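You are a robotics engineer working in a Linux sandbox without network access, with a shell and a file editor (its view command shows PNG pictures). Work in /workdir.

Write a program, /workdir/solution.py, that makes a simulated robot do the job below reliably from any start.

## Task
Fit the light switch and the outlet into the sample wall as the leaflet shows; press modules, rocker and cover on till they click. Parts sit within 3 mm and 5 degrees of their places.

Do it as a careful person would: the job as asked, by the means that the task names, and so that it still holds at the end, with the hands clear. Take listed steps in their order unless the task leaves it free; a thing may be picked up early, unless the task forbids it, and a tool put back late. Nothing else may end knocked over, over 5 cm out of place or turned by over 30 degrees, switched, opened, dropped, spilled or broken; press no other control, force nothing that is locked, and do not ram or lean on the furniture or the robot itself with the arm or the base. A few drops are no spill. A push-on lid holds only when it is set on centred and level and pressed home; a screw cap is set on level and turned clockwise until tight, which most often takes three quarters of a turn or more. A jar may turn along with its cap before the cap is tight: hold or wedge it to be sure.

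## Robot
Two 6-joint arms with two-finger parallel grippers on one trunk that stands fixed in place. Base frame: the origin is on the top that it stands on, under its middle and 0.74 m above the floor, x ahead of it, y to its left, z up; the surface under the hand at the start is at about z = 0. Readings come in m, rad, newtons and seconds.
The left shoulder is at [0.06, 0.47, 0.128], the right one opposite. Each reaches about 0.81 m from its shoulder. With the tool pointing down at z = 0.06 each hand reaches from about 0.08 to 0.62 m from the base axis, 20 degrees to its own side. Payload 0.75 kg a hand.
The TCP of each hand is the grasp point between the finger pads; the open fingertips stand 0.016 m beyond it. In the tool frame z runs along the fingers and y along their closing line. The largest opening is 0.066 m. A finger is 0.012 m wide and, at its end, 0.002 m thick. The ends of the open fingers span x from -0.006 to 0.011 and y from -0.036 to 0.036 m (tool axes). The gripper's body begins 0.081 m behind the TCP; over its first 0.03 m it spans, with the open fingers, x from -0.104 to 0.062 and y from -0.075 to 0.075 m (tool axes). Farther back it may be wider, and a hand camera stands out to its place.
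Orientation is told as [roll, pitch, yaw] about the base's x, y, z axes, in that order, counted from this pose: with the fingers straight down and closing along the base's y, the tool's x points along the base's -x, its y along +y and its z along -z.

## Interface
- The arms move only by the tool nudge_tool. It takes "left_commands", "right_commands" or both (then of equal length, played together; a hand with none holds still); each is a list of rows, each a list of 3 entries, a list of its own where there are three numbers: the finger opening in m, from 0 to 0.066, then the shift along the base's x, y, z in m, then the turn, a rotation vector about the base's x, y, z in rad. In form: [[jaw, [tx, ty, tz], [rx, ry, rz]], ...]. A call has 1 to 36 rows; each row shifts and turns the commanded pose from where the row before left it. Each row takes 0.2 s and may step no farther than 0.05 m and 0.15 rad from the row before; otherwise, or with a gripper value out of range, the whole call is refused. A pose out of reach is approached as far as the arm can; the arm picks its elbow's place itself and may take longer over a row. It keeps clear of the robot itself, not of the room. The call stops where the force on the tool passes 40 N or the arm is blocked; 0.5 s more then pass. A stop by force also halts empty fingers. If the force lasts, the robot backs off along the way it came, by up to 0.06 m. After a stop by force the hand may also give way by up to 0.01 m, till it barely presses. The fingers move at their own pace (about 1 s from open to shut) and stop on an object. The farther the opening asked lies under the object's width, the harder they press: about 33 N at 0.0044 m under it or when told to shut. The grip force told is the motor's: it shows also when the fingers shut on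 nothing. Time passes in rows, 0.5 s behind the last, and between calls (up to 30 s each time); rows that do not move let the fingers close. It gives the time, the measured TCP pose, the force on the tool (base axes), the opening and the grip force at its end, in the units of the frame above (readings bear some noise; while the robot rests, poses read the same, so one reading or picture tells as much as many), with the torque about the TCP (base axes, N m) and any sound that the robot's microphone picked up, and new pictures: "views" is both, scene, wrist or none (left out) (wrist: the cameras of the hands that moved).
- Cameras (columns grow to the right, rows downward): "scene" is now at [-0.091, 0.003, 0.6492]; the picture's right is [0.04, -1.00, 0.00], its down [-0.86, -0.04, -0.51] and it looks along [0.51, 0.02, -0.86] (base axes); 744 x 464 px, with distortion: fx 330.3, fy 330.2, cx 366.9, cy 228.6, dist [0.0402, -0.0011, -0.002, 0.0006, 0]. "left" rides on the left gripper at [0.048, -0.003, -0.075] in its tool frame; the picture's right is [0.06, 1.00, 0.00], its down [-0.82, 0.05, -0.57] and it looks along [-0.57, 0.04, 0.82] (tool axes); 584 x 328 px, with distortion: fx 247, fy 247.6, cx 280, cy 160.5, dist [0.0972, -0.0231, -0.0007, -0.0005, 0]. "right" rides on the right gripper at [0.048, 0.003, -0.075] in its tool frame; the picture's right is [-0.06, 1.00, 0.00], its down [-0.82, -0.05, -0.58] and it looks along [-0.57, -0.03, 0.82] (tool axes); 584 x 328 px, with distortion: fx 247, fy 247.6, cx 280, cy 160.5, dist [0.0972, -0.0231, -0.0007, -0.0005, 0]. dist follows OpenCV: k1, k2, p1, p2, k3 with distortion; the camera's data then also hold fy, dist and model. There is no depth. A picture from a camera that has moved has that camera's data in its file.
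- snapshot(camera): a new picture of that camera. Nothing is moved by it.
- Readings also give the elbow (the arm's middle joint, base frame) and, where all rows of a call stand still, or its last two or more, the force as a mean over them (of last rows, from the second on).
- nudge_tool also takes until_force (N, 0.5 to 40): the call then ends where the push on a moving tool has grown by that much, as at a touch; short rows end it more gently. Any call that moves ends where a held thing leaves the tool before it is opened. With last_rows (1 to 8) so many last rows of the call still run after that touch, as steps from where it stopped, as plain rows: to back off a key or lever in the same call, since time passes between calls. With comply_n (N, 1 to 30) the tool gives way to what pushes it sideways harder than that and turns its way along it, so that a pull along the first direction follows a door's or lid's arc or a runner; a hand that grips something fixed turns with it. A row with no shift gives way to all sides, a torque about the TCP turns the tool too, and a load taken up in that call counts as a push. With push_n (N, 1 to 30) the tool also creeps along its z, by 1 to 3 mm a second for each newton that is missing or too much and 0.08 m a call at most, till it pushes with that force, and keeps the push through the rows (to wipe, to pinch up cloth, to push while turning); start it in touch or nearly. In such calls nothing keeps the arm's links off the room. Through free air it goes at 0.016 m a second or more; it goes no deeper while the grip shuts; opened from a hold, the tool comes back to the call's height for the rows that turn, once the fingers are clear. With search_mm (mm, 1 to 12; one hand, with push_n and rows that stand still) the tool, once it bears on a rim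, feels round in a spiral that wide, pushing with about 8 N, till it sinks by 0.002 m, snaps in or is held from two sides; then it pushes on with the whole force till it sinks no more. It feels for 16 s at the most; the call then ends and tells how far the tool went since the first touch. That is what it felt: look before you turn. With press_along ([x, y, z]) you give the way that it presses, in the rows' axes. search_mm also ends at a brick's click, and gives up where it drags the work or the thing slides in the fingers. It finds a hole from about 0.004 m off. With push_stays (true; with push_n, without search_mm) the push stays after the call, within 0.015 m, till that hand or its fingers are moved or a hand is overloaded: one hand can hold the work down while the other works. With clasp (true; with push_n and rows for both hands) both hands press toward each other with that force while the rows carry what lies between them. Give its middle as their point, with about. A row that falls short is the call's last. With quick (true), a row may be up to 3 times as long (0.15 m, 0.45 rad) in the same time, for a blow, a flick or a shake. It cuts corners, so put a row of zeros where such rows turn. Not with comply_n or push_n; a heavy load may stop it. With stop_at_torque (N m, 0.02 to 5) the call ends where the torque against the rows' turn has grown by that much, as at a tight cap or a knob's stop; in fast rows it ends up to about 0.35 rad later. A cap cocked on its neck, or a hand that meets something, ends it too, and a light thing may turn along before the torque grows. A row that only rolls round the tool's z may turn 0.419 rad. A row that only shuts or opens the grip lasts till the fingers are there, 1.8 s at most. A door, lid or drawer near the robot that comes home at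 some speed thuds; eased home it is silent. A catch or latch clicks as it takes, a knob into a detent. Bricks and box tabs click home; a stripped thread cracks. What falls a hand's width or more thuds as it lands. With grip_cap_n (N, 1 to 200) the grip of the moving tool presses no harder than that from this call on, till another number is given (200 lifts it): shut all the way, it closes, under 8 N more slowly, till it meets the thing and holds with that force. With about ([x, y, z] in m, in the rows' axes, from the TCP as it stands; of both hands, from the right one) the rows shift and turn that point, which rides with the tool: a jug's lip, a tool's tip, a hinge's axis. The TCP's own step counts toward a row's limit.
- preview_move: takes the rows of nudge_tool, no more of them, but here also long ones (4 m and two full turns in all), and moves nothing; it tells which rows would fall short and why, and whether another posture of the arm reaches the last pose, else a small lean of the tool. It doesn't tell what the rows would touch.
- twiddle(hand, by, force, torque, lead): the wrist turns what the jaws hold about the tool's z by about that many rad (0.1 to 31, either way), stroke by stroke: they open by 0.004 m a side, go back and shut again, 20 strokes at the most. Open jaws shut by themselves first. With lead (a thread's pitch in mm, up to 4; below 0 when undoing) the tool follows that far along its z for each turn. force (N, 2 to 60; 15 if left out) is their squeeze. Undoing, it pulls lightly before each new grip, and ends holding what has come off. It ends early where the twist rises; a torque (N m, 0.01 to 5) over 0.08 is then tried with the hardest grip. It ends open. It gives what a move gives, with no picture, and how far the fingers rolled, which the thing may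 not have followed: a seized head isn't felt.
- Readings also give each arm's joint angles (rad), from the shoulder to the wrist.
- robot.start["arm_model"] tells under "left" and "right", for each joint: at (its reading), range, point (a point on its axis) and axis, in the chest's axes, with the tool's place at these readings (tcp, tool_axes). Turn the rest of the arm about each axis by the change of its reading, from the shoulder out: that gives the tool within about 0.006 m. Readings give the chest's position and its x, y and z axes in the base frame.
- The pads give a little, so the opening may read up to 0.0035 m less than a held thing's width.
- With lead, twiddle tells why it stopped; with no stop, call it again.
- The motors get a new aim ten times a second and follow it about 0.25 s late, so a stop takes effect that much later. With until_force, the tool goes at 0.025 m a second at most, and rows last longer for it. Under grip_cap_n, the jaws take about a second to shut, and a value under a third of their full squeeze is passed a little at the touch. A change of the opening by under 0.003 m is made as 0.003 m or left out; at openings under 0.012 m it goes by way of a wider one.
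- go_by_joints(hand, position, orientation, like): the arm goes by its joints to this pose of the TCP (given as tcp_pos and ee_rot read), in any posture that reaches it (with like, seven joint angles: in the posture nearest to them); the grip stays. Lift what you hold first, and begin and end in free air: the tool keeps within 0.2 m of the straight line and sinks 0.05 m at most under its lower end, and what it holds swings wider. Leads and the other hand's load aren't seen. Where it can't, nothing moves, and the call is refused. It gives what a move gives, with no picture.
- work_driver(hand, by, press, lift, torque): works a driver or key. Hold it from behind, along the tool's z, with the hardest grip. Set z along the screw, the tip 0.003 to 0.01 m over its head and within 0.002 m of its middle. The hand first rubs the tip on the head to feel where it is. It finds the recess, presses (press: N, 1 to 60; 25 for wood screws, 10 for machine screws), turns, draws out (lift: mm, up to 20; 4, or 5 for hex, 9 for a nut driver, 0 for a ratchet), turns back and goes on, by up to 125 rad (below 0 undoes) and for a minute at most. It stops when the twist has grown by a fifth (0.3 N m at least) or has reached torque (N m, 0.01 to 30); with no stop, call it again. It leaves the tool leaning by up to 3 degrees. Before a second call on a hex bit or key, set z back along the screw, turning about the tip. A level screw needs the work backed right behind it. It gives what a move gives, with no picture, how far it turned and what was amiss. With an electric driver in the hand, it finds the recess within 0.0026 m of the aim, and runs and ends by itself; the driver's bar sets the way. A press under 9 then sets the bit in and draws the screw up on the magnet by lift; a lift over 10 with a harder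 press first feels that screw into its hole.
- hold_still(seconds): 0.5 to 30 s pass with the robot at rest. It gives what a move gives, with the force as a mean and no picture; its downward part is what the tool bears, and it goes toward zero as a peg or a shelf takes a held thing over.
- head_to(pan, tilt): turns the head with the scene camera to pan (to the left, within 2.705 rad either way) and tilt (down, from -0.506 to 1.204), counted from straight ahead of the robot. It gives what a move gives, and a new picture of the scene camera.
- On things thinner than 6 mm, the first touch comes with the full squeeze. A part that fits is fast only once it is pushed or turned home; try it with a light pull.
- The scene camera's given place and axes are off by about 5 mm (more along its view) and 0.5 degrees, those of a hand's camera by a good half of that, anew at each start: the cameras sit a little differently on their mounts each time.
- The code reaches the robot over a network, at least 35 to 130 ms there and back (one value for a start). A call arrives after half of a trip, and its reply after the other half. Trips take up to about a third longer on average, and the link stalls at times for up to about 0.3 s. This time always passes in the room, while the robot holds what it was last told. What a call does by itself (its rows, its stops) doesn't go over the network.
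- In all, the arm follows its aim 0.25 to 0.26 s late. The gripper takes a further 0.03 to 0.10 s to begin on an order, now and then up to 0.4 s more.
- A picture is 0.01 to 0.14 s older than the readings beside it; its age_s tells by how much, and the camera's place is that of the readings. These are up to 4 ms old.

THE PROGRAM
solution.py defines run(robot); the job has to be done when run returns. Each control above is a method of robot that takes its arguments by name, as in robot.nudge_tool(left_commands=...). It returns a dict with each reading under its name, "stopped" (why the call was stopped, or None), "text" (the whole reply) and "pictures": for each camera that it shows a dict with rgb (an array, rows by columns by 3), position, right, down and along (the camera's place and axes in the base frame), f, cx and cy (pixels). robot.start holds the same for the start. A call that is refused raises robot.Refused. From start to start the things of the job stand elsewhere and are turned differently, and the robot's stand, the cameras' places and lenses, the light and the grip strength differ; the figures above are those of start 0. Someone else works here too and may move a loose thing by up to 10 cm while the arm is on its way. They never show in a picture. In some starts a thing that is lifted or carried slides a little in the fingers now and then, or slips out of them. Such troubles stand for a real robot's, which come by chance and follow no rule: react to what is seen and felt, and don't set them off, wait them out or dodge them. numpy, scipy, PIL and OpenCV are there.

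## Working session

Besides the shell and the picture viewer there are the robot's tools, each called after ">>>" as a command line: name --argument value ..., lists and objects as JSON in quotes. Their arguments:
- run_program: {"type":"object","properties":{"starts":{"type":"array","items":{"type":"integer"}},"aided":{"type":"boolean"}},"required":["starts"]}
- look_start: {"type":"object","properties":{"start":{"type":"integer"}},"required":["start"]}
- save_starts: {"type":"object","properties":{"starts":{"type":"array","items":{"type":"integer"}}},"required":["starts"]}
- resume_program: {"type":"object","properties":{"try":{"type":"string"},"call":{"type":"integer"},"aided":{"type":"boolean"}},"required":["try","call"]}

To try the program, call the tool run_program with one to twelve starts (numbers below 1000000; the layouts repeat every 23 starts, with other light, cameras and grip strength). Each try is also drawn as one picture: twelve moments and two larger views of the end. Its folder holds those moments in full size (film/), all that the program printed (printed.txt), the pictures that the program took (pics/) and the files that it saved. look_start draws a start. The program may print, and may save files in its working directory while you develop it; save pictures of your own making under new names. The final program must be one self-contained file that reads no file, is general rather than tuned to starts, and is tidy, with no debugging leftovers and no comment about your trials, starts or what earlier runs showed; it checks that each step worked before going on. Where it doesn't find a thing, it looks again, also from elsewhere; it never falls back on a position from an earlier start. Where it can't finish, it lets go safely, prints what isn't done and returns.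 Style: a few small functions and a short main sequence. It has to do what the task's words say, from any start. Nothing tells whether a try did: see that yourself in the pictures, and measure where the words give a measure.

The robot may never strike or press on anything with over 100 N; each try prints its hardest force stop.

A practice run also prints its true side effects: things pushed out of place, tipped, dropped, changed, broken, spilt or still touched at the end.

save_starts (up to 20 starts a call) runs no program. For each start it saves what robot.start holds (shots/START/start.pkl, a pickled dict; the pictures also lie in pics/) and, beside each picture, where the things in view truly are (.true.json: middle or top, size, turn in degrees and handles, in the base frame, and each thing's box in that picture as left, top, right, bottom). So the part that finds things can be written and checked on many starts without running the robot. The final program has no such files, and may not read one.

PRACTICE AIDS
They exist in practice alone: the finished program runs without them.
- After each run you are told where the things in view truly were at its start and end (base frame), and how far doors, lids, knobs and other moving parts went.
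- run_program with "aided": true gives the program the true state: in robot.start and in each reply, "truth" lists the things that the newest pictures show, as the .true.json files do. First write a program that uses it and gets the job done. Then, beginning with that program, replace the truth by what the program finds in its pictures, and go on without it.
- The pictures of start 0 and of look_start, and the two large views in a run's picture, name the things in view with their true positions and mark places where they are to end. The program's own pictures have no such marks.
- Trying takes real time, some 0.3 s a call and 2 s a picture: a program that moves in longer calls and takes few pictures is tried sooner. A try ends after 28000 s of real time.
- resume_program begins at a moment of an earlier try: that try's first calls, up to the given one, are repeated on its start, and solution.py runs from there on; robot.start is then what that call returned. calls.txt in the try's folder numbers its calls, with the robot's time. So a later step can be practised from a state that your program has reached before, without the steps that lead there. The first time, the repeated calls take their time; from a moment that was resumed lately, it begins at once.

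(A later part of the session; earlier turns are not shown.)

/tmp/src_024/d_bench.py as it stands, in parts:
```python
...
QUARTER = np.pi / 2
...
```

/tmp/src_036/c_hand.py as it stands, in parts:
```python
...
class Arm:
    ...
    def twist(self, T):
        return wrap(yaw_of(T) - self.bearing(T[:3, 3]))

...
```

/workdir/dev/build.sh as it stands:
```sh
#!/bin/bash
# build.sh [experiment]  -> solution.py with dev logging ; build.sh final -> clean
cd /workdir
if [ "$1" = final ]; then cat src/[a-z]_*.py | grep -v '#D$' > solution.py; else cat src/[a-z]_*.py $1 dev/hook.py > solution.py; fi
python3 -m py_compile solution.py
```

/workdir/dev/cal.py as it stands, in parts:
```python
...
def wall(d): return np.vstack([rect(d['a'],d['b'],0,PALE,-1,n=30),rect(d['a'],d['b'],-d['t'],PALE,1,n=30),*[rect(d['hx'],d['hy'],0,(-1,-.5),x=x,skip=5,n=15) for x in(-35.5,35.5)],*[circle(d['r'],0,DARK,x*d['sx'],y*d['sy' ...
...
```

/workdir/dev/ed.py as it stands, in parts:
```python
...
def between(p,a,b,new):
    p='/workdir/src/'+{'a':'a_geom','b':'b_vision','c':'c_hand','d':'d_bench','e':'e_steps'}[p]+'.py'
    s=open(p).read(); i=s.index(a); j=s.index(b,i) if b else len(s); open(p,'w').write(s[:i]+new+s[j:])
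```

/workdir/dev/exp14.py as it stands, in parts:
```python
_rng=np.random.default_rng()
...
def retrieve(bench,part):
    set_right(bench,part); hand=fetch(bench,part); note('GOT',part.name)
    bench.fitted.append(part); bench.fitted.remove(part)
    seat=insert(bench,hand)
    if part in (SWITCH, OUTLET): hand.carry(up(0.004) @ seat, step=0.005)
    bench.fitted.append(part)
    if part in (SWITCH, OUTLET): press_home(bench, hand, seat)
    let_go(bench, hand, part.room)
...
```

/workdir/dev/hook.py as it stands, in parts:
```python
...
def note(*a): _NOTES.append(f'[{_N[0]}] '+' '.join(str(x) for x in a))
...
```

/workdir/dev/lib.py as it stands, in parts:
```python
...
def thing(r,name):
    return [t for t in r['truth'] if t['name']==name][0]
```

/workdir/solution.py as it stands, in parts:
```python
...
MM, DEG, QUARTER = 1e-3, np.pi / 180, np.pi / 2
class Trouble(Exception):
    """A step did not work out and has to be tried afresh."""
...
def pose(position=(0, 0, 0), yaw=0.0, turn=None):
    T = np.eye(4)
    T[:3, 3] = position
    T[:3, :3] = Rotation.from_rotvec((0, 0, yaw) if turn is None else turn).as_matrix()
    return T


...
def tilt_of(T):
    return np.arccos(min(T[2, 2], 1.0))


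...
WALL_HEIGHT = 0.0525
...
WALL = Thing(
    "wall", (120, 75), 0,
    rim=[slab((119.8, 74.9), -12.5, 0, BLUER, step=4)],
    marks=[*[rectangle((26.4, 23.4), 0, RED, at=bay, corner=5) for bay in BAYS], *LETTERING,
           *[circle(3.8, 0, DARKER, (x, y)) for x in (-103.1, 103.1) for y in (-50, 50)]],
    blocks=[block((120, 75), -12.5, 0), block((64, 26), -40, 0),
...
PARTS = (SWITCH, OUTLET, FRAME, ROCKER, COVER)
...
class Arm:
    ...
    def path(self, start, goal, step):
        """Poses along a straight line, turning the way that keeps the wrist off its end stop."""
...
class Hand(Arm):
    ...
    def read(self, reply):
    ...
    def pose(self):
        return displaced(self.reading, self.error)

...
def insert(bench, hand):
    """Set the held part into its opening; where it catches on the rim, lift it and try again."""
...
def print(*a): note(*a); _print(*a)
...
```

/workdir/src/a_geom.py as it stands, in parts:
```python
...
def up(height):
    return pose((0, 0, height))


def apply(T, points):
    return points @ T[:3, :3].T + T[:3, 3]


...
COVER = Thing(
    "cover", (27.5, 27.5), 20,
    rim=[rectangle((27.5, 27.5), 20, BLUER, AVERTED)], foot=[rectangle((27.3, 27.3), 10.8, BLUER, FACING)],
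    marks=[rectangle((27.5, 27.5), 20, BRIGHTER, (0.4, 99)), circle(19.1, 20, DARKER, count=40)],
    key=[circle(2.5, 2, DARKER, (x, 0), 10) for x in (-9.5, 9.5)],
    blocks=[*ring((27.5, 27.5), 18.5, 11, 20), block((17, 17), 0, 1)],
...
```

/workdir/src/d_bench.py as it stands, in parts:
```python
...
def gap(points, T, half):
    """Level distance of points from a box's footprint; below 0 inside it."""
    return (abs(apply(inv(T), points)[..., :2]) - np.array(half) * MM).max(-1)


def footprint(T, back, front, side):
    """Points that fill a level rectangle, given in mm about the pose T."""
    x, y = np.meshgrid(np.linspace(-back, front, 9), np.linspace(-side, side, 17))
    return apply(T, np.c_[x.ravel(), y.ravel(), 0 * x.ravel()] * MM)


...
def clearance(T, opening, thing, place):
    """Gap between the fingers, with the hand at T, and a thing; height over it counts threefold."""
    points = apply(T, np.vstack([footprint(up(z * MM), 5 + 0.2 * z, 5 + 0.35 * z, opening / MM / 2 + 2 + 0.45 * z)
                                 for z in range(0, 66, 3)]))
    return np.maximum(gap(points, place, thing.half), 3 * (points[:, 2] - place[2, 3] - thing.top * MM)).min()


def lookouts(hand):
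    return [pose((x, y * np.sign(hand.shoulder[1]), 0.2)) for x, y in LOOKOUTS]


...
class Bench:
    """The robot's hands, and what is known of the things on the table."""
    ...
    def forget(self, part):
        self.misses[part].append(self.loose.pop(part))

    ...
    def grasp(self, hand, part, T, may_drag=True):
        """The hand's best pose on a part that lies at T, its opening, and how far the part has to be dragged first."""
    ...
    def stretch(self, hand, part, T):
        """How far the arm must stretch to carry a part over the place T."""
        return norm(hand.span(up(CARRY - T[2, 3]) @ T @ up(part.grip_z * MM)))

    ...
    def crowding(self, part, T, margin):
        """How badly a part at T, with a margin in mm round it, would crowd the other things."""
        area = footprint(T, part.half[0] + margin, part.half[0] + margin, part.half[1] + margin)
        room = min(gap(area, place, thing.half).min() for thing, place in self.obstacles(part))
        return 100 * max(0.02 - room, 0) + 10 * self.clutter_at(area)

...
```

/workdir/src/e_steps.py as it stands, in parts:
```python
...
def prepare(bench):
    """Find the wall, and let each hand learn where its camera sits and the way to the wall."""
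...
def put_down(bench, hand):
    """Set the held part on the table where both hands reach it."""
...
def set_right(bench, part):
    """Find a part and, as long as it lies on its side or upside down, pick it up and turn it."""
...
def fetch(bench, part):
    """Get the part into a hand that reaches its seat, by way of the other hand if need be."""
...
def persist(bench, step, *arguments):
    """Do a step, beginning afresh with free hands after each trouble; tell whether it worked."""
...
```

```bash
cd /workdir && ls runs | tail -8; for s in 38 10; do echo == $s; grep "touch\|dragged\|TUCKED\|Trouble\|!!\|see cover" runs/039_start$s/notes.txt | cut -c1-190 | tail -32; done; cat dev/exp14.py
```

```text
037_start5
038_start14
038_start38
038_start5
039_start10
039_start14
039_start38
039_start5
== 38
[21]   touch 0 6 [ 0.88 -0.4  -7.06  0.05 -0.32 -0.32]
[21]   dragged 0.02 [-25.2   -0.61   6.33   0.17  -0.55   0.25] [-7.2, 5.1, 1.4]
[28]   !! left snap None 271.2
[32] TUCKED frame -1 -1 28
[34]   touch 22 -3 [ 2.63 -0.43 -5.35 -0.13 -0.22  0.01]
[34]   dragged 0.03 [26.09  3.26 -4.01  0.18  1.99 -0.34] [4.5, -4.7, 7.1]
[49] TUCKED rocker -1 -5 26
[51]   touch 22 3 [ 2.95 -0.45 -4.92 -0.39  0.    0.29]
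[51]   dragged 0.03 [22.06  2.41 -3.87 -0.1   2.14 -0.49] [5.5, -4.3, 9.7]
[59]   !! left snap None 588.6
[60]   see cover [(0.87, 0.0), (1.0, 1.0)] [-3.85 -0.46 -1.42 -0.17  0.28 94.09]
[61]   see cover [(0.93, 0.9)] [ 2.42 -1.06  0.71  0.34 -0.07 -0.18]
[62]   see cover [(0.87, 0.75)] [-0.17 -0.1  -0.2  -0.12 -0.08 -0.02]
[64]   see cover [(1.0, 1.0), (0.88, 0.05)] [ 0.24 -1.56  0.05 -0.64 -0.05  0.8 ]
[65]   see cover [(0.96, 0.85)] [-1.13  0.12 -0.21 -0.68  0.09 -0.57]
[66]   see cover [(0.97, 0.8)] [ 0.1  -0.06  0.05 -0.35 -0.23  0.15]
[67] TUCKED cover -1 9 32
[69]   see cover [(0.84, 0.27), (0.91, 0.5)] [ 0.01 -5.35 -0.2   0.34  0.52 88.84]
[69]   !! left None stopped in row 2 (left hand): the arm was blocked (hand on something outside); the commanded pose is now the measured one 699.1
[69] Trouble: stopped in row 2 (left hand): the arm was blocked (hand on something outside); the commanded pose is now the measured one
[70]   see cover [(0.94, 0.8), (0.84, 0.38)] [-0.23 -0.48 -0.34 -0.07  0.31 -0.18]
[70]   !! left None stopped in row 2 (left hand): the force on the tool passed its limit at 40 N (the readings are from after the stop); the commanded pose is now the measured one 718.7
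[70] Trouble: stopped in row 2 (left hand): the force on the tool passed its limit at 40 N (the readings are from after the stop); the commanded pose is now the measured one
[71]   see cover [(0.9, 0.6), (0.79, 0.19)] [-0.49  0.19 -0.45 -0.09  0.48 -0.13]
[71]   !! left None stopped in row 2 (left hand): the force on the tool passed its limit at 43 N (the readings are from after the stop); the commanded pose is now the measured one 737.9
[71] Trouble: stopped in row 2 (left hand): the force on the tool passed its limit at 43 N (the readings are from after the stop); the commanded pose is now the measured one
[72]   see cover [(0.89, 0.5), (0.79, 0.24)] [-0.25 -0.78  0.26 -0.27  0.28 -0.06]
[72]   !! left None stopped in row 2 (left hand): the force on the tool passed its limit at 42 N (the readings are from after the stop); the commanded pose is now the measured one 756.7
[72] Trouble: stopped in row 2 (left hand): the force on the tool passed its limit at 42 N (the readings are from after the stop); the commanded pose is now the measured one
[73]   see cover [(0.89, 0.5), (0.81, 0.29)] [ 0.1  -0.05 -0.05 -0.44  0.32  0.11]
[73]   !! left None stopped in row 2 (left hand): the force on the tool passed its limit at 42 N (the readings are from after the stop); the commanded pose is now the measured one 775.5
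[73] Trouble: stopped in row 2 (left hand): the force on the tool passed its limit at 42 N (the readings are from after the stop); the commanded pose is now the measured one
== 10
[14]   !! left snap None 114.4
[18] TUCKED outlet module -1 1 29
[20]   touch 33 -4 [ 4.74  0.24 -7.11  0.15 -0.54 -0.16]
[20]   dragged 0.03 [25.73 -1.97 -1.12 -0.16  4.    0.31] [2.0, 2.6, 5.0]
[26]   !! right snap None 243.3
[34] TUCKED frame -1 10 25
[36]   touch 33 -8 [ 4.16  0.42 -5.15  0.2  -0.06 -0.2 ]
[36]   dragged 0.04 [37.62 -3.34 -4.98 -0.62  2.14  0.88] [2.2, -0.2, 5.9]
[47] TUCKED rocker -1 -4 28
[49]   touch 22 4 [ 2.47  0.54 -6.34 -0.14 -0.53 -0.22]
[49]   dragged 0.04 [36.62 -2.46 -3.08 -0.8   0.65  0.62] [2.0, 5.9, 2.8]
[58]   !! right snap None 558.3
[59]   see cover [(0.84, 0.0), (0.95, 0.85)] [ 1.67 -4.56 -0.37  0.02  0.16 87.74]
[60]   see cover [(0.93, 0.7)] [-1.82  1.87 -0.27 -0.08  0.24  0.72]
[61]   see cover [(0.83, 0.55)] [-0.51  0.15 -0.15  0.01  0.2   0.12]
[62] TUCKED cover -1 2 25
[64]   see cover [(0.93, 0.0), (0.93, 0.0)] [ 1.34  2.57  0.09  0.04  0.   -0.32]
[64]   touch 33 -5 [ 5.12 -1.14 -5.87  0.02  0.51  0.1 ]
[64]   dragged 0.03 [32.15  3.32  4.94  1.12  2.    0.86] [1.2, -1.1, 2.8]
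[65]   see cover [(0.95, 0.5), (0.74, 0.0)] [29.71  7.69  0.2  -0.08  0.45 -0.84]
[65]   touch 33 -15 [11.03 -1.29 -5.55  0.43  1.43  0.39]
[65]   dragged 0.04 [12.87  1.62 -5.01 -0.66  3.25  2.55] [-0.9, 3.8, 5.6]
[66]   see cover [(0.92, 0.6), (0.98, 0.0)] [ 8.65 -0.84 -0.86  0.1   0.25  1.73]
[66]   !! right None stopped in row 1 (right hand): the force on the tool passed its limit at 40 N (the readings are from after the stop); the commanded pose is now the measured one 677.5
[66] Trouble: stopped in row 1 (right hand): the force on the tool passed its limit at 40 N (the readings are from after the stop); the commanded pose is now the measured one
[67]   see cover [(0.0, 0.0), (0.0, 0.0)] [ 0.  0.  0.  0.  0. -0.]
[67] Trouble: the cover is not where it was seen
[69]   see cover [(0.0, 0.0), (0.0, 0.0)] [0. 0. 0. 0. 0. 0.]
[69] Trouble: the cover is not where it was seen
[82] Trouble: the cover is not in sight
[88]   see cover [(0.0, 0.0), (0.0, 0.0)] [0. 0. 0. 0. 0. 0.]
[88] Trouble: the cover is not where it was seen
_rng=np.random.default_rng()
def tuck(bench,part,side,depth):
    set_right(bench,part)
    hand=fetch(bench,part)
    half=part.half[1]*MM if part is FRAME else part.half[0]*MM*1.15
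    x=0.0 if part is FRAME else _rng.uniform(-0.03,0.03)
    place=bench.wall@pose((x,side*(0.075+half+0.014),-WALL_HEIGHT),_rng.uniform(-.15,.15))
    if part is not FRAME:
        place=min((place@pose(yaw=k*QUARTER) for k in range(4)),key=lambda S:abs(hand.twist(S@inv(hand.held)))+10*abs((S@inv(hand.held))[:3,1]@bench.wall[:3,1]))
    else: place=nearest_turn(hand,place)
    hand.carry(levelled(hand.cargo,CARRY),up(CARRY)@place,up(0.022)@place); hand.error=hand.wall_error
    hand.settle(up(0.022)@place,2*MM,4*MM)
    lower(hand,place,-15,firmness=5,step=4*MM)
    out=bench.wall[:3,1]*side
    hand.move(pose(-out*(half+0.014-0.017)+(0,0,0.002))@hand.pose,step=0.005)
    here=hand.cargo[:3,3]*(1,1,0); let_go(bench,hand,4)
    hand.move(levelled(hand.pose,0.09))
    hand.opening=0.002
    g=gap(here,bench.wall,WALL.half)
    P=lambda off,z:pose(here+out*off+(0,0,z),turn=np.cross((0,0,15*DEG),out))@pose(yaw=np.arctan2(-out[1],-out[0]) if abs(wrap(np.arctan2(-out[1],-out[0])-hand.bearing(here)))<2 else np.arctan2(out[1],out[0]))
    z=0.004 if part.top<15 else part.top*MM-0.008 if part is COVER else 0.015
    hand.move(P(half+0.02,0.09),P(half+0.02,0.03),step=0.02); hand.settle(P(half+0.02,z),2*MM,2*MM)
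    with suppress(Stopped): hand.move(P(half/(1 if part is FRAME else 1.15)+0.004-g-depth,z),step=0.005)
    hand.move(P(half+0.02,z+0.004),P(half+0.02,0.1))
    bench.handled.discard(part); note('TUCKED',part.name,side,round(depth*1e3),round(g*1e3))
def retrieve(bench,part):
    set_right(bench,part); hand=fetch(bench,part); note('GOT',part.name)
    bench.fitted.append(part); bench.fitted.remove(part)
    seat=insert(bench,hand)
    if part in (SWITCH, OUTLET): hand.carry(up(0.004) @ seat, step=0.005)
    bench.fitted.append(part)
    if part in (SWITCH, OUTLET): press_home(bench, hand, seat)
    let_go(bench, hand, part.room)
def run(robot):
    bench=Bench(robot); prepare(bench)
    for part in PARTS:
        best=None
        for side in (-1,1) if _rng.random()<0.5 or part is FRAME else (1,-1):
            T=bench.wall@pose((0,side*0.125,-WALL_HEIGHT))
            if best is None and bench.crowding(part,T,0)<2.5 and min(bench.stretch(h,part,T) for h in bench.hands)<0.57 and norm(T[:2,3])>0.15: best=side
        if best is not None and part is not SWITCH:
            persist(bench,tuck,part,best,_rng.uniform(-0.008,0.010))
        ok=persist(bench,fit_part,part); note('RESULT',part.name,ok,bench.hands[0].reply['clock'])
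        if not ok: break
    persist(bench,withdraw)
TRIES=5
```

```bash
cd /workdir/dev && cat ed.py && python3 - <<'E'
from ed import *
between('d','    def touch(self, hand, part, T):','    def grasp(self, hand, part, T, may_drag=True):','''    def touch(self, hand, part, T):
        """Pose of the closed fingertips on top of a part, as central and as upright as the wall lets them be."""
        outward, top = self.outward(T), T[:3, 3] + (0, 0, part.top * MM)
        central = np.clip(0.016 - gap(top, self.wall, WALL.half), 0.009, part.drag_at * MM)
        outer = (part.half[1] - 5) * MM
        for offset, lean in [*product([central], (0, 12, 22, 33)), *product([outer], (12, 22, 33, 45))]:
            touch = pose(top + offset * outward, turn=np.cross((0, 0, lean * DEG), outward))
            touch = touch @ pose(yaw=hand.bearing(top))
            if clearance(touch, 0.002, WALL, self.wall) > 0.001:
                return touch
        raise Trouble(f"the {part.name} lies too far under the wall")

''')
E
cd .. && sed -n '/def touch/,/def grasp/p' src/d_bench.py && cat > /tmp/t.py <<'E'
import sys; sys.path.insert(0,'/workdir')
exec(open('/workdir/solution.py').read())
class H:
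    def bearing(self,p): return B
b=Bench.__new__(Bench); b.hands=[]; b.wall=pose((0.33,0,WALL_HEIGHT),-QUARTER)
for B in (0,-0.9):
  H.bearing=lambda s,p:B
  for part in PARTS:
    out=[]
    for g in range(14,-34,-4):
        T=pose((0.33-0.075-g*MM,0,0))
        try:
            t=b.touch(H(),part,T); out.append(f"{g}:{round(tilt_of(t)/DEG)}/{round((T[0,3]-t[0,3])*1e3)}")
        except Trouble: out.append(f"{g}:-")
    print(part.name,*out)
E
dev/build.sh && python3 /tmp/t.py
```

```text
def sub(p,old,new):
    p='/workdir/src/'+{'a':'a_geom','b':'b_vision','c':'c_hand','d':'d_bench','e':'e_steps'}[p]+'.py'
    s=open(p).read(); assert s.count(old)==1,(s.count(old),p,old); open(p,'w').write(s.replace(old,new))
def between(p,a,b,new):
    p='/workdir/src/'+{'a':'a_geom','b':'b_vision','c':'c_hand','d':'d_bench','e':'e_steps'}[p]+'.py'
    s=open(p).read(); i=s.index(a); j=s.index(b,i) if b else len(s); open(p,'w').write(s[:i]+new+s[j:])
    def touch(self, hand, part, T):
        """Pose of the closed fingertips on top of a part, as central and as upright as the wall lets them be."""
        outward, top = self.outward(T), T[:3, 3] + (0, 0, part.top * MM)
        central = np.clip(0.016 - gap(top, self.wall, WALL.half), 0.009, part.drag_at * MM)
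        outer = (part.half[1] - 5) * MM
        for offset, lean in [*product([central], (0, 12, 22, 33)), *product([outer], (12, 22, 33, 45))]:
            touch = pose(top + offset * outward, turn=np.cross((0, 0, lean * DEG), outward))
            touch = touch @ pose(yaw=hand.bearing(top))
            if clearance(touch, 0.002, WALL, self.wall) > 0.001:
                return touch
        raise Trouble(f"the {part.name} lies too far under the wall")

    def grasp(self, hand, part, T, may_drag=True):
switch module 14:0/9 10:0/9 6:0/10 2:0/14 -2:0/18 -6:0/18 -10:12/18 -14:12/30 -18:12/30 -22:12/30 -26:- -30:-
outlet module 14:0/9 10:0/9 6:0/9 2:12/9 -2:22/9 -6:12/30 -10:12/30 -14:12/30 -18:12/30 -22:12/30 -26:- -30:-
frame 14:0/9 10:12/9 6:12/10 2:12/14 -2:12/18 -6:12/18 -10:22/18 -14:12/36 -18:12/36 -22:12/36 -26:22/36 -30:33/36
rocker 14:0/9 10:12/9 6:12/10 2:12/14 -2:12/18 -6:12/18 -10:22/18 -14:22/22 -18:- -22:- -26:- -30:-
cover 14:0/9 10:0/9 6:12/10 2:12/10 -2:22/10 -6:12/22 -10:12/22 -14:22/22 -18:- -22:- -26:- -30:-
switch module 14:0/9 10:0/9 6:0/10 2:0/14 -2:0/18 -6:12/18 -10:22/18 -14:12/30 -18:12/30 -22:22/30 -26:- -30:-
outlet module 14:0/9 10:0/9 6:12/9 2:12/9 -2:33/9 -6:12/30 -10:12/30 -14:12/30 -18:12/30 -22:22/30 -26:- -30:-
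frame 14:12/9 10:12/9 6:22/10 2:22/14 -2:22/18 -6:22/18 -10:33/18 -14:12/36 -18:22/36 -22:22/36 -26:33/36 -30:45/36
rocker 14:12/9 10:12/9 6:22/10 2:22/14 -2:22/18 -6:22/18 -10:33/18 -14:33/22 -18:- -22:- -26:- -30:-
cover 14:12/9 10:12/9 6:12/10 2:22/10 -2:33/10 -6:12/22 -10:22/22 -14:33/22 -18:- -22:- -26:- -30:-
```

```bash
cd /workdir/dev && python3 - <<'E'
from ed import *
between('d','    def touch(self, hand, part, T):','    def grasp(self, hand, part, T, may_drag=True):','''    def touch(self, hand, part, T):
        """Pose of the closed fingertips on top of a part, as central and as upright as the wall lets them be."""
        outward = self.outward(T)
        offset = np.clip(0.016 - gap(T[:3, 3], self.wall, WALL.half), 0.009, part.drag_at * MM)
        place = T[:3, 3] + offset * outward + (0, 0, part.top * MM)
        for lean in (0, 12, 22, 33, 44):
            touch = pose(place, turn=np.cross((0, 0, lean * DEG), outward)) @ pose(yaw=hand.bearing(place))
            if clearance(touch, 0.002, WALL, self.wall, floor=0.037) > 0.002:
                return touch
        self.forget(part)
        raise Trouble(f"the {part.name} lies too far under the wall")

''')
between('d','def clearance(','def lookouts(','''def clearance(T, opening, thing, place, floor=-np.inf):
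    """Gap between a thing and the fingers above `floor`, with the hand at T; height over it counts threefold."""
    points = apply(T, np.vstack([footprint(up(z * MM), 5 + 0.2 * z, 5 + 0.35 * z, opening / MM / 2 + 2 + 0.45 * z)
                                 for z in range(0, 66, 3)]))
    points = points[points[:, 2] > floor]
    return np.maximum(gap(points, place, thing.half), 3 * (points[:, 2] - place[2, 3] - thing.top * MM)).min()


''')
E
cd .. && dev/build.sh && sed -i 's/b.hands=\[\];/b.hands=[]; b.forget=lambda p:0;/' /tmp/t.py && python3 /tmp/t.py
```

```text
switch module 14:0/9 10:0/9 6:0/10 2:0/14 -2:0/18 -6:12/18 -10:22/18 -14:- -18:- -22:- -26:- -30:-
outlet module 14:0/9 10:0/9 6:0/9 2:12/9 -2:22/9 -6:- -10:- -14:- -18:- -22:- -26:- -30:-
frame 14:0/9 10:12/9 6:12/10 2:12/14 -2:12/18 -6:22/18 -10:22/18 -14:33/18 -18:44/18 -22:44/18 -26:- -30:-
rocker 14:0/9 10:12/9 6:12/10 2:12/14 -2:12/18 -6:22/18 -10:22/18 -14:33/18 -18:44/18 -22:44/18 -26:- -30:-
cover 14:0/9 10:0/9 6:12/10 2:12/10 -2:22/10 -6:33/10 -10:44/10 -14:- -18:- -22:- -26:- -30:-
switch module 14:0/9 10:0/9 6:12/10 2:12/14 -2:12/18 -6:12/18 -10:33/18 -14:- -18:- -22:- -26:- -30:-
outlet module 14:0/9 10:0/9 6:12/9 2:22/9 -2:33/9 -6:- -10:- -14:- -18:- -22:- -26:- -30:-
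frame 14:12/9 10:22/9 6:22/10 2:22/14 -2:22/18 -6:33/18 -10:33/18 -14:44/18 -18:44/18 -22:- -26:- -30:-
rocker 14:12/9 10:22/9 6:22/10 2:22/14 -2:22/18 -6:33/18 -10:33/18 -14:44/18 -18:44/18 -22:- -26:- -30:-
cover 14:12/9 10:12/9 6:22/10 2:22/10 -2:33/10 -6:44/10 -10:- -14:- -18:- -22:- -26:- -30:-
```

```bash
cd /workdir/dev && python3 - <<'E'
from ed import *
between('d','    def touch(self, hand, part, T):','    def grasp(self, hand, part, T, may_drag=True):','''    def touch(self, hand, part, T):
        """Pose of the closed fingertips on top of a part, as central and as upright as the wall lets them be."""
        outward, top = self.outward(T), T[:3, 3] + (0, 0, part.top * MM)
        central = np.clip(0.016 - gap(top, self.wall, WALL.half), 0.009, part.drag_at * MM)
        for offset, lean in product((central, 0.02), (0, 12, 22, 33, 44)):
            touch = pose(top + offset * outward, turn=np.cross((0, 0, lean * DEG), outward))
            touch = touch @ pose(yaw=hand.bearing(top))
            if clearance(touch, 0.002, WALL, self.wall, floor=0.037) > 0.002:
                return touch
        self.forget(part)
        raise Trouble(f"the {part.name} lies too far under the wall")

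''')
E
cd .. && dev/build.sh && python3 /tmp/t.py | head -5 && sed -i 's/_rng.uniform(-0.008,0.010)/_rng.uniform(-0.004,0.012)/' dev/exp14.py && dev/build.sh dev/exp14.py
```

```text
switch module 14:0/9 10:0/9 6:0/10 2:0/14 -2:0/18 -6:12/18 -10:22/18 -14:44/20 -18:- -22:- -26:- -30:-
outlet module 14:0/9 10:0/9 6:0/9 2:12/9 -2:22/9 -6:0/20 -10:12/20 -14:44/20 -18:- -22:- -26:- -30:-
frame 14:0/9 10:12/9 6:12/10 2:12/14 -2:12/18 -6:22/18 -10:22/18 -14:33/18 -18:44/18 -22:44/18 -26:- -30:-
rocker 14:0/9 10:12/9 6:12/10 2:12/14 -2:12/18 -6:22/18 -10:22/18 -14:33/18 -18:44/18 -22:44/18 -26:- -30:-
cover 14:0/9 10:0/9 6:12/10 2:12/10 -2:22/10 -6:33/10 -10:44/10 -14:22/20 -18:44/20 -22:- -26:- -30:-
```

>>> run_program --starts '[38,10,5,14]'

```text
start 38: the program ran to its end; ended at 1749 s after 892 calls; force stops 0; side effects: none; picture: runs/040_start38/film.png
truly, at the start (base frame, m): double frame middle [0.273, 0.478, 0.005], turned -21.0 degrees; switch module middle [0.419, 0.459, 0.018], turned 163.0 degrees; outlet module middle [0.259, -0.182, 0.018], turned 87.0 degrees; switch rocker middle [0.345, -0.082, 0.005], turned -118.0 degrees; outlet cover middle [0.137, -0.15, 0.01], turned -74.0 degrees; switch and outlet leaflet middle [0.557, 0.126, 0.133], turned -94.0 degrees
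truly, at the end (base frame, m): double frame middle [0.3, 0.15, 0.059], turned -90.0 degrees; switch rocker middle [0.3, 0.186, 0.062], turned -89.0 degrees; outlet cover middle [0.3, 0.115, 0.057], turned 90.0 degrees; new cartridge middle [0.25, -0.44, 0.032], turned -90.0 degrees; mixer tap leaflet middle [0.559, -0.65, 0.133], turned -90.0 degrees
Trouble: stopped in row 5 (left hand): the held thing left the tool; the commanded pose is now the measured one
Trouble: stopped in row 4 (left hand): the held thing left the tool; the commanded pose is now the measured one
Trouble: the outlet module does not come out from under the wall
Trouble: stopped in row 8 (left hand): the held thing left the tool; the commanded pose is now the measured one
Trouble: the rocker is not where it was seen
Trouble: the rocker is not where it was seen
Trouble: the cover is not where it was seen

start 10: the program ran to its end; ended at 1025 s after 594 calls; force stops 0; side effects: none; picture: runs/040_start10/film.png
truly, at the start (base frame, m): double frame middle [0.173, 0.213, 0.005], turned -11.0 degrees; switch module middle [0.362, 0.189, 0.018], turned -26.0 degrees; outlet module middle [0.358, -0.374, 0.018], turned -149.0 degrees; switch rocker middle [0.301, -0.272, 0.005], turned -11.0 degrees; outlet cover middle [0.206, -0.28, 0.01], turned -21.0 degrees; switch and outlet leaflet middle [0.58, -0.146, 0.133], turned -90.0 degrees; new cartridge middle [0.25, -0.64, 0.032], turned -90.0 degrees
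truly, at the end (base frame, m): double frame middle [0.3, -0.05, 0.059], turned -90.0 degrees; outlet module middle [0.3, -0.086, 0.044], turned 90.0 degrees; switch rocker middle [0.3, -0.014, 0.062], turned -89.0 degrees; outlet cover middle [0.246, -0.011, 0.01], turned 0.0 degrees; new cartridge middle [0.25, -0.64, 0.032], turned -90.0 degrees; switch and outlet leaflet middle [0.58, -0.146, 0.133], turned -90.0 degrees
Trouble: the rocker is not where it was seen
Trouble: the cover does not come out from under the wall
Trouble: the cover is not where it was seen
Trouble: the cover is not where it was seen
Trouble: the cover is not in sight
Trouble: the cover is not in sight

start 5: the program ran to its end; ended at 1223 s after 600 calls; force stops 0; side effects: none; picture: runs/040_start5/film.png
truly, at the start (base frame, m): double frame middle [0.287, 0.42, 0.005], turned -1.0 degrees; switch module middle [0.167, 0.042, 0.018], turned 84.0 degrees; outlet module middle [0.39, -0.223, 0.018], turned -123.0 degrees; switch rocker middle [0.101, -0.135, 0.005], turned -98.0 degrees; outlet cover middle [0.266, -0.222, 0.01], turned 87.0 degrees; switch and outlet leaflet middle [0.532, 0.136, 0.133], turned -101.0 degrees; new cartridge middle [0.25, -0.49, 0.032], turned -90.0 degrees
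truly, at the end (base frame, m): double frame middle [0.3, 0.1, 0.059], turned 90.0 degrees; outlet module middle [0.3, 0.064, 0.044], turned -89.0 degrees; switch rocker middle [0.3, 0.136, 0.062], turned 90.0 degrees; outlet cover middle [0.244, 0.118, 0.01], turned -180.0 degrees; new cartridge middle [0.25, -0.49, 0.032], turned -90.0 degrees; switch and outlet leaflet middle [0.532, 0.136, 0.133], turned -101.0 degrees; mixer tap leaflet middle [0.559, -0.7, 0.133], turned -90.0 degrees
Trouble: the switch module is not where it was seen
Trouble: the rocker is not where it was seen
Trouble: the rocker is not where it was seen
Trouble: the rocker is not in sight
Trouble: the rocker is not where it was seen
Trouble: the cover is not where it was seen
Trouble: the cover is not where it was seen
Trouble: the cover is not where it was seen
Trouble: the cover is not where it was seen
Trouble: the cover is not in sight

start 14: the program ran to its end; ended at 828 s after 475 calls; force stops 0; side effects: none; picture: runs/040_start14/film.png
truly, at the start (base frame, m): double frame middle [0.153, 0.237, 0.005], turned -88.0 degrees; switch module middle [0.347, 0.149, 0.018], turned -114.0 degrees; outlet module middle [0.203, -0.244, 0.018], turned 34.0 degrees; switch rocker middle [0.116, -0.031, 0.005], turned 80.0 degrees; outlet cover middle [0.372, -0.371, 0.01], turned 61.0 degrees; switch and outlet leaflet middle [0.567, 0.004, 0.133], turned -90.0 degrees
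truly, at the end (base frame, m): double frame middle [0.3, -0.05, 0.059], turned -90.0 degrees; outlet module middle [0.3, -0.086, 0.044], turned 90.0 degrees; switch rocker middle [0.3, -0.014, 0.062], turned -89.0 degrees; outlet cover middle [0.245, -0.017, 0.01], turned -1.0 degrees; new cartridge middle [0.25, -0.64, 0.032], turned -90.0 degrees
Trouble: the rocker is not where it was seen
Trouble: the cover is not where it was seen
Trouble: the cover lies too far under the wall
Trouble: the cover lies too far under the wall
Trouble: the cover is not in sight
Trouble: the cover is not where it was seen
```

```bash
cd /workdir && for s in 38 10 5 14; do echo == $s; grep "touch\|dragged\|TUCKED\|Trouble\|see cover\|RESULT" runs/040_start$s/notes.txt | grep -v "see cover.*(0.9.*(0.[89]xx" | cut -c1-150 | tail -${N:-22}; done
```

```text
== 38
[140]   see cover [(0.87, 0.0), (1.0, 1.0)] [-3.06  0.73 -0.23 -0.53 -0.1  94.03]
[141]   see cover [(0.97, 0.8)] [ 2.37 -1.21  0.38  0.1   0.07  0.  ]
[142]   see cover [(0.92, 0.7)] [-0.24 -0.03 -0.03  0.    0.15  0.07]
[144]   see cover [(1.0, 1.0), (0.87, 0.0)] [ 0.23 -0.49 -0.28 -0.68 -0.14  0.09]
[145]   see cover [(0.98, 0.9)] [-0.64 -0.14  0.48 -0.35  0.02 -0.4 ]
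[146]   see cover [(0.92, 0.8)] [-0.28  0.14 -0.04 -0.9  -0.17  0.04]
[147] TUCKED cover 1 9 21
[157]   see cover [(0.87, 0.0), (0.87, 0.0)] [-8.58 -4.37 -0.84 -0.    0.03  6.29]
[157]   touch 44 -9 [-4.88 -0.   -5.06 -0.65 -0.12 -0.05]
[157]   dragged 0.04 [-37.12   5.88   1.77   0.18  -2.39   1.4 ] [-16.4, 7.4, 2.9]
[158]   see cover [(1.0, 0.0), (1.0, 0.25)] [-10.67  -1.83   0.58   0.32   0.05 102.51]
[158]   touch 22 3 [-4.14 -0.02 -8.27 -0.65  0.41 -0.34]
[158]   dragged 0.04 [-46.13   2.11   1.54  -0.49  -0.94  -0.39] [-12.2, 6.9, 0.2]
[159]   see cover [(0.33, 0.0), (0.34, 0.0)] [14.35 -4.34 -0.31 -0.09 -0.13 86.87]
[159] Trouble: the cover is not where it was seen
[161]   see cover [(1.0, 1.0), (0.87, 0.0)] [-5.02 -2.24  0.09  0.14 -0.38  4.9 ]
[161]   touch 0 45 [ 0.49  1.25 -4.22 -0.55  0.    0.23]
[161]   dragged 0.02 [-21.11   2.41  13.59  -1.42  -0.78   0.17] [-8.8, 6.2, 1.5]
[162]   see cover [(1.0, 1.0), (0.86, 0.0)] [13.35  0.15 -0.09  0.39 -0.11  0.38]
[163]   see cover [(0.96, 0.8)] [-0.46 -0.48  0.72  0.19  0.46 -0.82]
[164]   see cover [(0.97, 0.75)] [-0.16  0.13 -0.12 -0.14  0.2  -0.02]
[172] RESULT cover True 1745.0
== 10
[66]   dragged 0.04 [36.01  0.71  0.77  0.37  2.45  0.01] [1.9, -3.4, 2.5]
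[67]   see cover [(0.97, 0.62), (0.62, 0.0)] [29.73  7.55  0.53 -0.27  0.46  6.16]
[67]   touch 44 -17 [ 5.84 -0.6  -6.22 -0.46  0.15  0.07]
[67]   dragged 0.06 [34.63 -0.86 -0.97  0.33  2.93 -0.68] [1.6, -0.1, 3.1]
[68]   see cover [(0.95, 1.0), (0.87, 0.0)] [22.62  1.28 -0.33  0.13  0.28 -4.5 ]
[68]   touch 44 -19 [ 8.06 -1.09 -5.91 -0.11  1.31  0.1 ]
[68]   dragged 0.06 [36.13  8.58  1.9   0.98  3.6   2.72] [0.7, -3.7, 1.4]
[69]   see cover [(0.97, 0.89), (0.94, 0.0)] [22.05  3.18 -0.93  0.28  0.12  1.18]
[69] Trouble: the cover does not come out from under the wall
[70]   see cover [(0.87, 0.4), (0.98, 0.0)] [-0.45 -0.4   0.05  0.18  0.42  0.03]
[70]   touch 44 -19 [ 4.52 -0.74 -7.44 -0.25  0.02  0.17]
[70]   dragged 0.06 [44.19 -1.18 -2.31  0.18  2.55 -0.09] [0.2, -6.3, 1.4]
[71]   see cover [(0.03, 0.0), (0.03, 0.0)] [ 3.15 -1.28 -0.91 -0.01 -0.02 -0.  ]
[71] Trouble: the cover is not where it was seen
[74]   see cover [(0.88, 0.6), (0.94, 0.0)] [ 5.28  3.48  0.15 -0.23  0.24 -5.81]
[74]   touch 44 -19 [ 4.41  0.45 -6.07  0.21  0.36  0.18]
[74]   dragged 0.06 [42.52  9.49 -0.98  1.45  2.72  2.42] [0.8, -4.6, 2.3]
[75]   see cover [(0.03, 0.0), (0.03, 0.0)] [-0.59 -0.25  0.18  0.    0.   90.  ]
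[75] Trouble: the cover is not where it was seen
[88] Trouble: the cover is not in sight
[112] Trouble: the cover is not in sight
[112] RESULT cover False 1003.3
== 5
[99]   see cover [(0.93, 0.7)] [ 0.62 -0.98  0.04  0.54 -0.08  0.16]
[100]   see cover [(0.87, 0.65)] [-0.18  0.13 -0.24  0.39 -0.17 -0.14]
[102]   see cover [(1.0, 1.0), (0.87, 0.0)] [ 0.57 -0.46 -0.26 -0.44 -0.41  0.62]
[103]   see cover [(0.85, 1.0)] [-0.12  0.   -0.77 -0.34  0.22 -0.5 ]
[104]   see cover [(0.93, 0.9)] [-0.58  0.46  0.69 -0.66 -0.12  0.13]
[105] TUCKED cover -1 4 26
[107]   see cover [(0.8, 0.0), (0.8, 0.0)] [ 4.24 -0.01 -1.37 -0.04 -0.06 -0.92]
[107]   touch 44 -8 [ 6.38  0.02 -6.86  0.34  0.49 -0.09]
[107]   dragged 0.04 [45.92 -7.31  8.36 -0.97  0.38 -1.6 ] [1.7, 1.0, 2.3]
[108]   see cover [(0.08, 0.0), (0.04, 0.2)] [-2.14  0.33  0.57  0.06  0.01 90.9 ]
[108] Trouble: the cover is not where it was seen
[110]   see cover [(1.0, 0.0), (0.95, 0.7)] [ 3.6  -0.67  2.38  0.37  0.26 91.35]
[110]   touch 44 -18 [ 6.24 -0.34 -4.46 -0.32 -0.16  0.31]
[110]   dragged 0.06 [67.41 -2.43  1.07 -0.85  1.77 -0.8 ] [2.6, 6.4, 1.3]
[111]   see cover [(0.12, 0.0), (0.04, 0.2)] [ 1.68  2.64 -0.27  0.02 -0.07 90.34]
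[111] Trouble: the cover is not where it was seen
[113]   see cover [(0.0, 0.0), (0.0, 0.0)] [0. 0. 0. 0. 0. 0.]
[113] Trouble: the cover is not where it was seen
[115]   see cover [(0.0, 0.0), (0.0, 0.0)] [0. 0. 0. 0. 0. 0.]
[115] Trouble: the cover is not where it was seen
[128] Trouble: the cover is not in sight
[128] RESULT cover False 1199.2
== 14
[44]   dragged 0.03 [26.69  2.01 -2.59  0.55  1.23  0.34] [3.2, 8.1, 3.8]
[53] RESULT rocker True 264.4
[54]   see cover [(1.0, 1.0), (0.87, 0.0)] [-7.78  2.95  1.   -0.09  1.05  1.89]
[55]   see cover [(0.97, 0.75)] [ 0.48 -0.36  0.12  0.49  0.45  0.19]
[56]   see cover [(0.87, 0.6)] [-0.18  0.02  0.17  0.28 -0.17  0.09]
[57] TUCKED cover -1 2 21
[59]   see cover [(0.97, 0.95), (0.77, 0.0)] [ 2.42  0.3   0.13 -0.2  -0.43  0.67]
[59]   touch 33 -2 [ 4.35  0.21 -5.64 -0.22 -0.35 -0.01]
[59]   dragged 0.03 [28.88  0.51 -1.54  0.24  1.68  0.3 ] [1.3, 1.6, 1.6]
[60]   see cover [(0.93, 0.0), (0.93, 0.0)] [24.23  2.09  0.47 -0.08  0.01 -0.42]
[60]   touch 44 -9 [ 6.41  0.06 -4.69  0.32  0.28 -0.08]
[60]   dragged 0.04 [38.54  1.12  4.06  0.89  2.03 -0.16] [0.3, 0.4, 3.0]
[61]   see cover [(0.24, 0.4), (0.32, 0.45)] [28.16  7.3  -1.12 -0.22  0.04 88.29]
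[61] Trouble: the cover is not where it was seen
[63]   see cover [(1.0, 0.0), (0.88, 0.12)] [ 4.71  3.92 -0.93  0.31  0.35 95.98]
[63] Trouble: the cover lies too far under the wall
[65]   see cover [(1.0, 0.0), (0.91, 0.5)] [ 4.75  3.73 -0.24  0.51  0.41 96.1 ]
[65] Trouble: the cover lies too far under the wall
[78] Trouble: the cover is not in sight
[92]   see cover [(0.0, 0.0), (0.0, 0.0)] [0. 0. 0. 0. 0. 0.]
[92] Trouble: the cover is not where it was seen
[92] RESULT cover False 741.5
```

```bash
cd /workdir/dev && python3 - <<'E'
from ed import *
between('d','    def touch(self, hand, part, T):','    def grasp(self, hand, part, T, may_drag=True):','''    def touch(self, hand, part, T):
        """Pose of the closed fingertips on top of a part, as central and as upright as the wall lets them be."""
        outward, top = self.outward(T), T[:3, 3] + (0, 0, part.top * MM)
        place = top + outward * np.clip(0.016 - gap(top, self.wall, WALL.half), 0.009, part.drag_at * MM)
        for lean, yaw in product((0, 6, 12, 22, 33, 44), (hand.bearing(place), np.arctan2(outward[1], outward[0]))):
            touch = pose(place, turn=np.cross((0, 0, lean * DEG), outward)) @ pose(yaw=yaw)
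            if clearance(touch, 0.002, WALL, self.wall, floor=0.037) > 0 and abs(hand.twist(touch)) < 160 * DEG:
                return touch
        self.forget(part)
        raise Trouble(f"the {part.name} lies too far under the wall")

''')
E
cd .. && dev/build.sh && sed -i 's/    def bearing(self,p): return B/    def bearing(self,p): return B\n    def twist(self,T): return wrap(yaw_of(T)-B)/' /tmp/t.py && python3 /tmp/t.py | tail -5
python3 - <<'E'
s=open('/workdir/dev/exp14.py').read()
s=s[:s.index('def retrieve')]+'''def retrieve(bench,part):
    set_right(bench,part); hand=fetch(bench,part); note('GOT',part.name); put_down(bench,hand)
def run(robot):
    bench=Bench(robot); prepare(bench)
    part=COVER
    for depth in (-0.012,-0.008,-0.004,0.0):
        best=None
        for side in (-1,1) if _rng.random()<0.5 else (1,-1):
            T=bench.wall@pose((0,side*0.125,-WALL_HEIGHT))
            if best is None and bench.crowding(part,T,0)<2.5 and min(bench.stretch(h,part,T) for h in bench.hands)<0.57 and norm(T[:2,3])>0.15: best=side
        if best is None: break
        persist(bench,tuck,part,best,depth)
        ok=persist(bench,retrieve,part); note('RESULT',part.name,ok,bench.hands[0].reply['clock'])
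        if not ok: break
    persist(bench,withdraw)
TRIES=3
'''
open('/workdir/dev/exp15.py','w').write(s)
E
dev/build.sh dev/exp15.py
```

```text
switch module 14:0/9 10:0/9 6:0/10 2:0/14 -2:0/18 -6:0/18 -10:0/18 -14:44/18 -18:- -22:- -26:- -30:-
outlet module 14:0/9 10:0/9 6:0/9 2:0/9 -2:6/9 -6:- -10:- -14:- -18:- -22:- -26:- -30:-
frame 14:0/9 10:0/9 6:0/10 2:0/14 -2:0/18 -6:6/18 -10:12/18 -14:22/18 -18:22/18 -22:33/18 -26:44/18 -30:-
rocker 14:0/9 10:0/9 6:0/10 2:0/14 -2:0/18 -6:6/18 -10:12/18 -14:22/18 -18:22/18 -22:33/18 -26:44/18 -30:-
cover 14:0/9 10:0/9 6:0/10 2:0/10 -2:6/10 -6:22/10 -10:33/10 -14:44/10 -18:- -22:- -26:- -30:-
```

>>> run_program --starts '[38,10,5,14]'

```text
start 38: the program ran to its end; ended at 925 s after 510 calls; force stops 0; side effects: none; picture: runs/041_start38/film.png
truly, at the start (base frame, m): double frame middle [0.273, 0.478, 0.005], turned -21.0 degrees; switch module middle [0.419, 0.459, 0.018], turned 163.0 degrees; outlet module middle [0.259, -0.182, 0.018], turned 87.0 degrees; switch rocker middle [0.345, -0.082, 0.005], turned -118.0 degrees; outlet cover middle [0.137, -0.15, 0.01], turned -74.0 degrees; switch and outlet leaflet middle [0.557, 0.126, 0.133], turned -94.0 degrees
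truly, at the end (base frame, m): double frame middle [0.273, 0.478, 0.005], turned -21.0 degrees; switch module middle [0.419, 0.459, 0.018], turned 163.0 degrees; outlet module middle [0.259, -0.182, 0.018], turned 87.0 degrees; switch rocker middle [0.345, -0.082, 0.005], turned -118.0 degrees; outlet cover middle [0.181, -0.027, 0.01], turned 90.0 degrees; new cartridge middle [0.25, -0.44, 0.032], turned -90.0 degrees; mixer tap leaflet middle [0.559, -0.65, 0.133], turned -90.0 degrees
Trouble: stopped in row 4 (left hand): the held thing left the tool; the commanded pose is now the measured one
Trouble: the cover is not where it was seen
Trouble: stopped in row 19 (left hand): the held thing left the tool; the commanded pose is now the measured one

start 10: the program ran to its end; ended at 573 s after 380 calls; force stops 0; side effects: none; picture: runs/041_start10/film.png
truly, at the start (base frame, m): double frame middle [0.173, 0.213, 0.005], turned -11.0 degrees; switch module middle [0.362, 0.189, 0.018], turned -26.0 degrees; outlet module middle [0.358, -0.374, 0.018], turned -149.0 degrees; switch rocker middle [0.301, -0.272, 0.005], turned -11.0 degrees; outlet cover middle [0.206, -0.28, 0.01], turned -21.0 degrees; switch and outlet leaflet middle [0.58, -0.146, 0.133], turned -90.0 degrees; new cartridge middle [0.25, -0.64, 0.032], turned -90.0 degrees
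truly, at the end (base frame, m): double frame middle [0.173, 0.213, 0.005], turned -11.0 degrees; switch module middle [0.362, 0.189, 0.018], turned -26.0 degrees; outlet module middle [0.358, -0.374, 0.018], turned -149.0 degrees; switch rocker middle [0.301, -0.272, 0.005], turned -11.0 degrees; outlet cover middle [0.245, -0.054, 0.01], turned -179.0 degrees; switch and outlet leaflet middle [0.58, -0.146, 0.133], turned -90.0 degrees
Trouble: the cover is not where it was seen
Trouble: the cover is not where it was seen
Trouble: the cover lies too far under the wall

start 5: the program ran to its end; ended at 32 s after 7 calls; force stops 0; side effects: none; picture: runs/041_start5/film.png
truly, at the start (base frame, m): double frame middle [0.287, 0.42, 0.005], turned -1.0 degrees; switch module middle [0.167, 0.042, 0.018], turned 84.0 degrees; outlet module middle [0.39, -0.223, 0.018], turned -123.0 degrees; switch rocker middle [0.101, -0.135, 0.005], turned -98.0 degrees; outlet cover middle [0.266, -0.222, 0.01], turned 87.0 degrees; switch and outlet leaflet middle [0.532, 0.136, 0.133], turned -101.0 degrees; new cartridge middle [0.25, -0.49, 0.032], turned -90.0 degrees
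truly, at the end (base frame, m): double frame middle [0.287, 0.42, 0.005], turned -1.0 degrees; switch module middle [0.167, 0.042, 0.018], turned 84.0 degrees; outlet module middle [0.39, -0.223, 0.018], turned -123.0 degrees; switch rocker middle [0.101, -0.135, 0.005], turned -98.0 degrees; outlet cover middle [0.266, -0.222, 0.01], turned 87.0 degrees; new cartridge middle [0.25, -0.49, 0.032], turned -90.0 degrees; switch and outlet leaflet middle [0.532, 0.136, 0.133], turned -101.0 degrees; mixer tap leaflet middle [0.559, -0.7, 0.133], turned -90.0 degrees

start 14: the program ran to its end; ended at 514 s after 349 calls; force stops 0; side effects: none; picture: runs/041_start14/film.png
truly, at the start (base frame, m): double frame middle [0.153, 0.237, 0.005], turned -88.0 degrees; switch module middle [0.347, 0.149, 0.018], turned -114.0 degrees; outlet module middle [0.203, -0.244, 0.018], turned 34.0 degrees; switch rocker middle [0.116, -0.031, 0.005], turned 80.0 degrees; outlet cover middle [0.372, -0.371, 0.01], turned 61.0 degrees; switch and outlet leaflet middle [0.567, 0.004, 0.133], turned -90.0 degrees
truly, at the end (base frame, m): double frame middle [0.153, 0.237, 0.005], turned -88.0 degrees; switch module middle [0.347, 0.149, 0.018], turned -114.0 degrees; outlet module middle [0.203, -0.244, 0.018], turned 34.0 degrees; switch rocker middle [0.115, -0.028, 0.005], turned 85.0 degrees; outlet cover middle [0.147, 0.071, 0.01], turned 90.0 degrees; new cartridge middle [0.25, -0.64, 0.032], turned -90.0 degrees
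```

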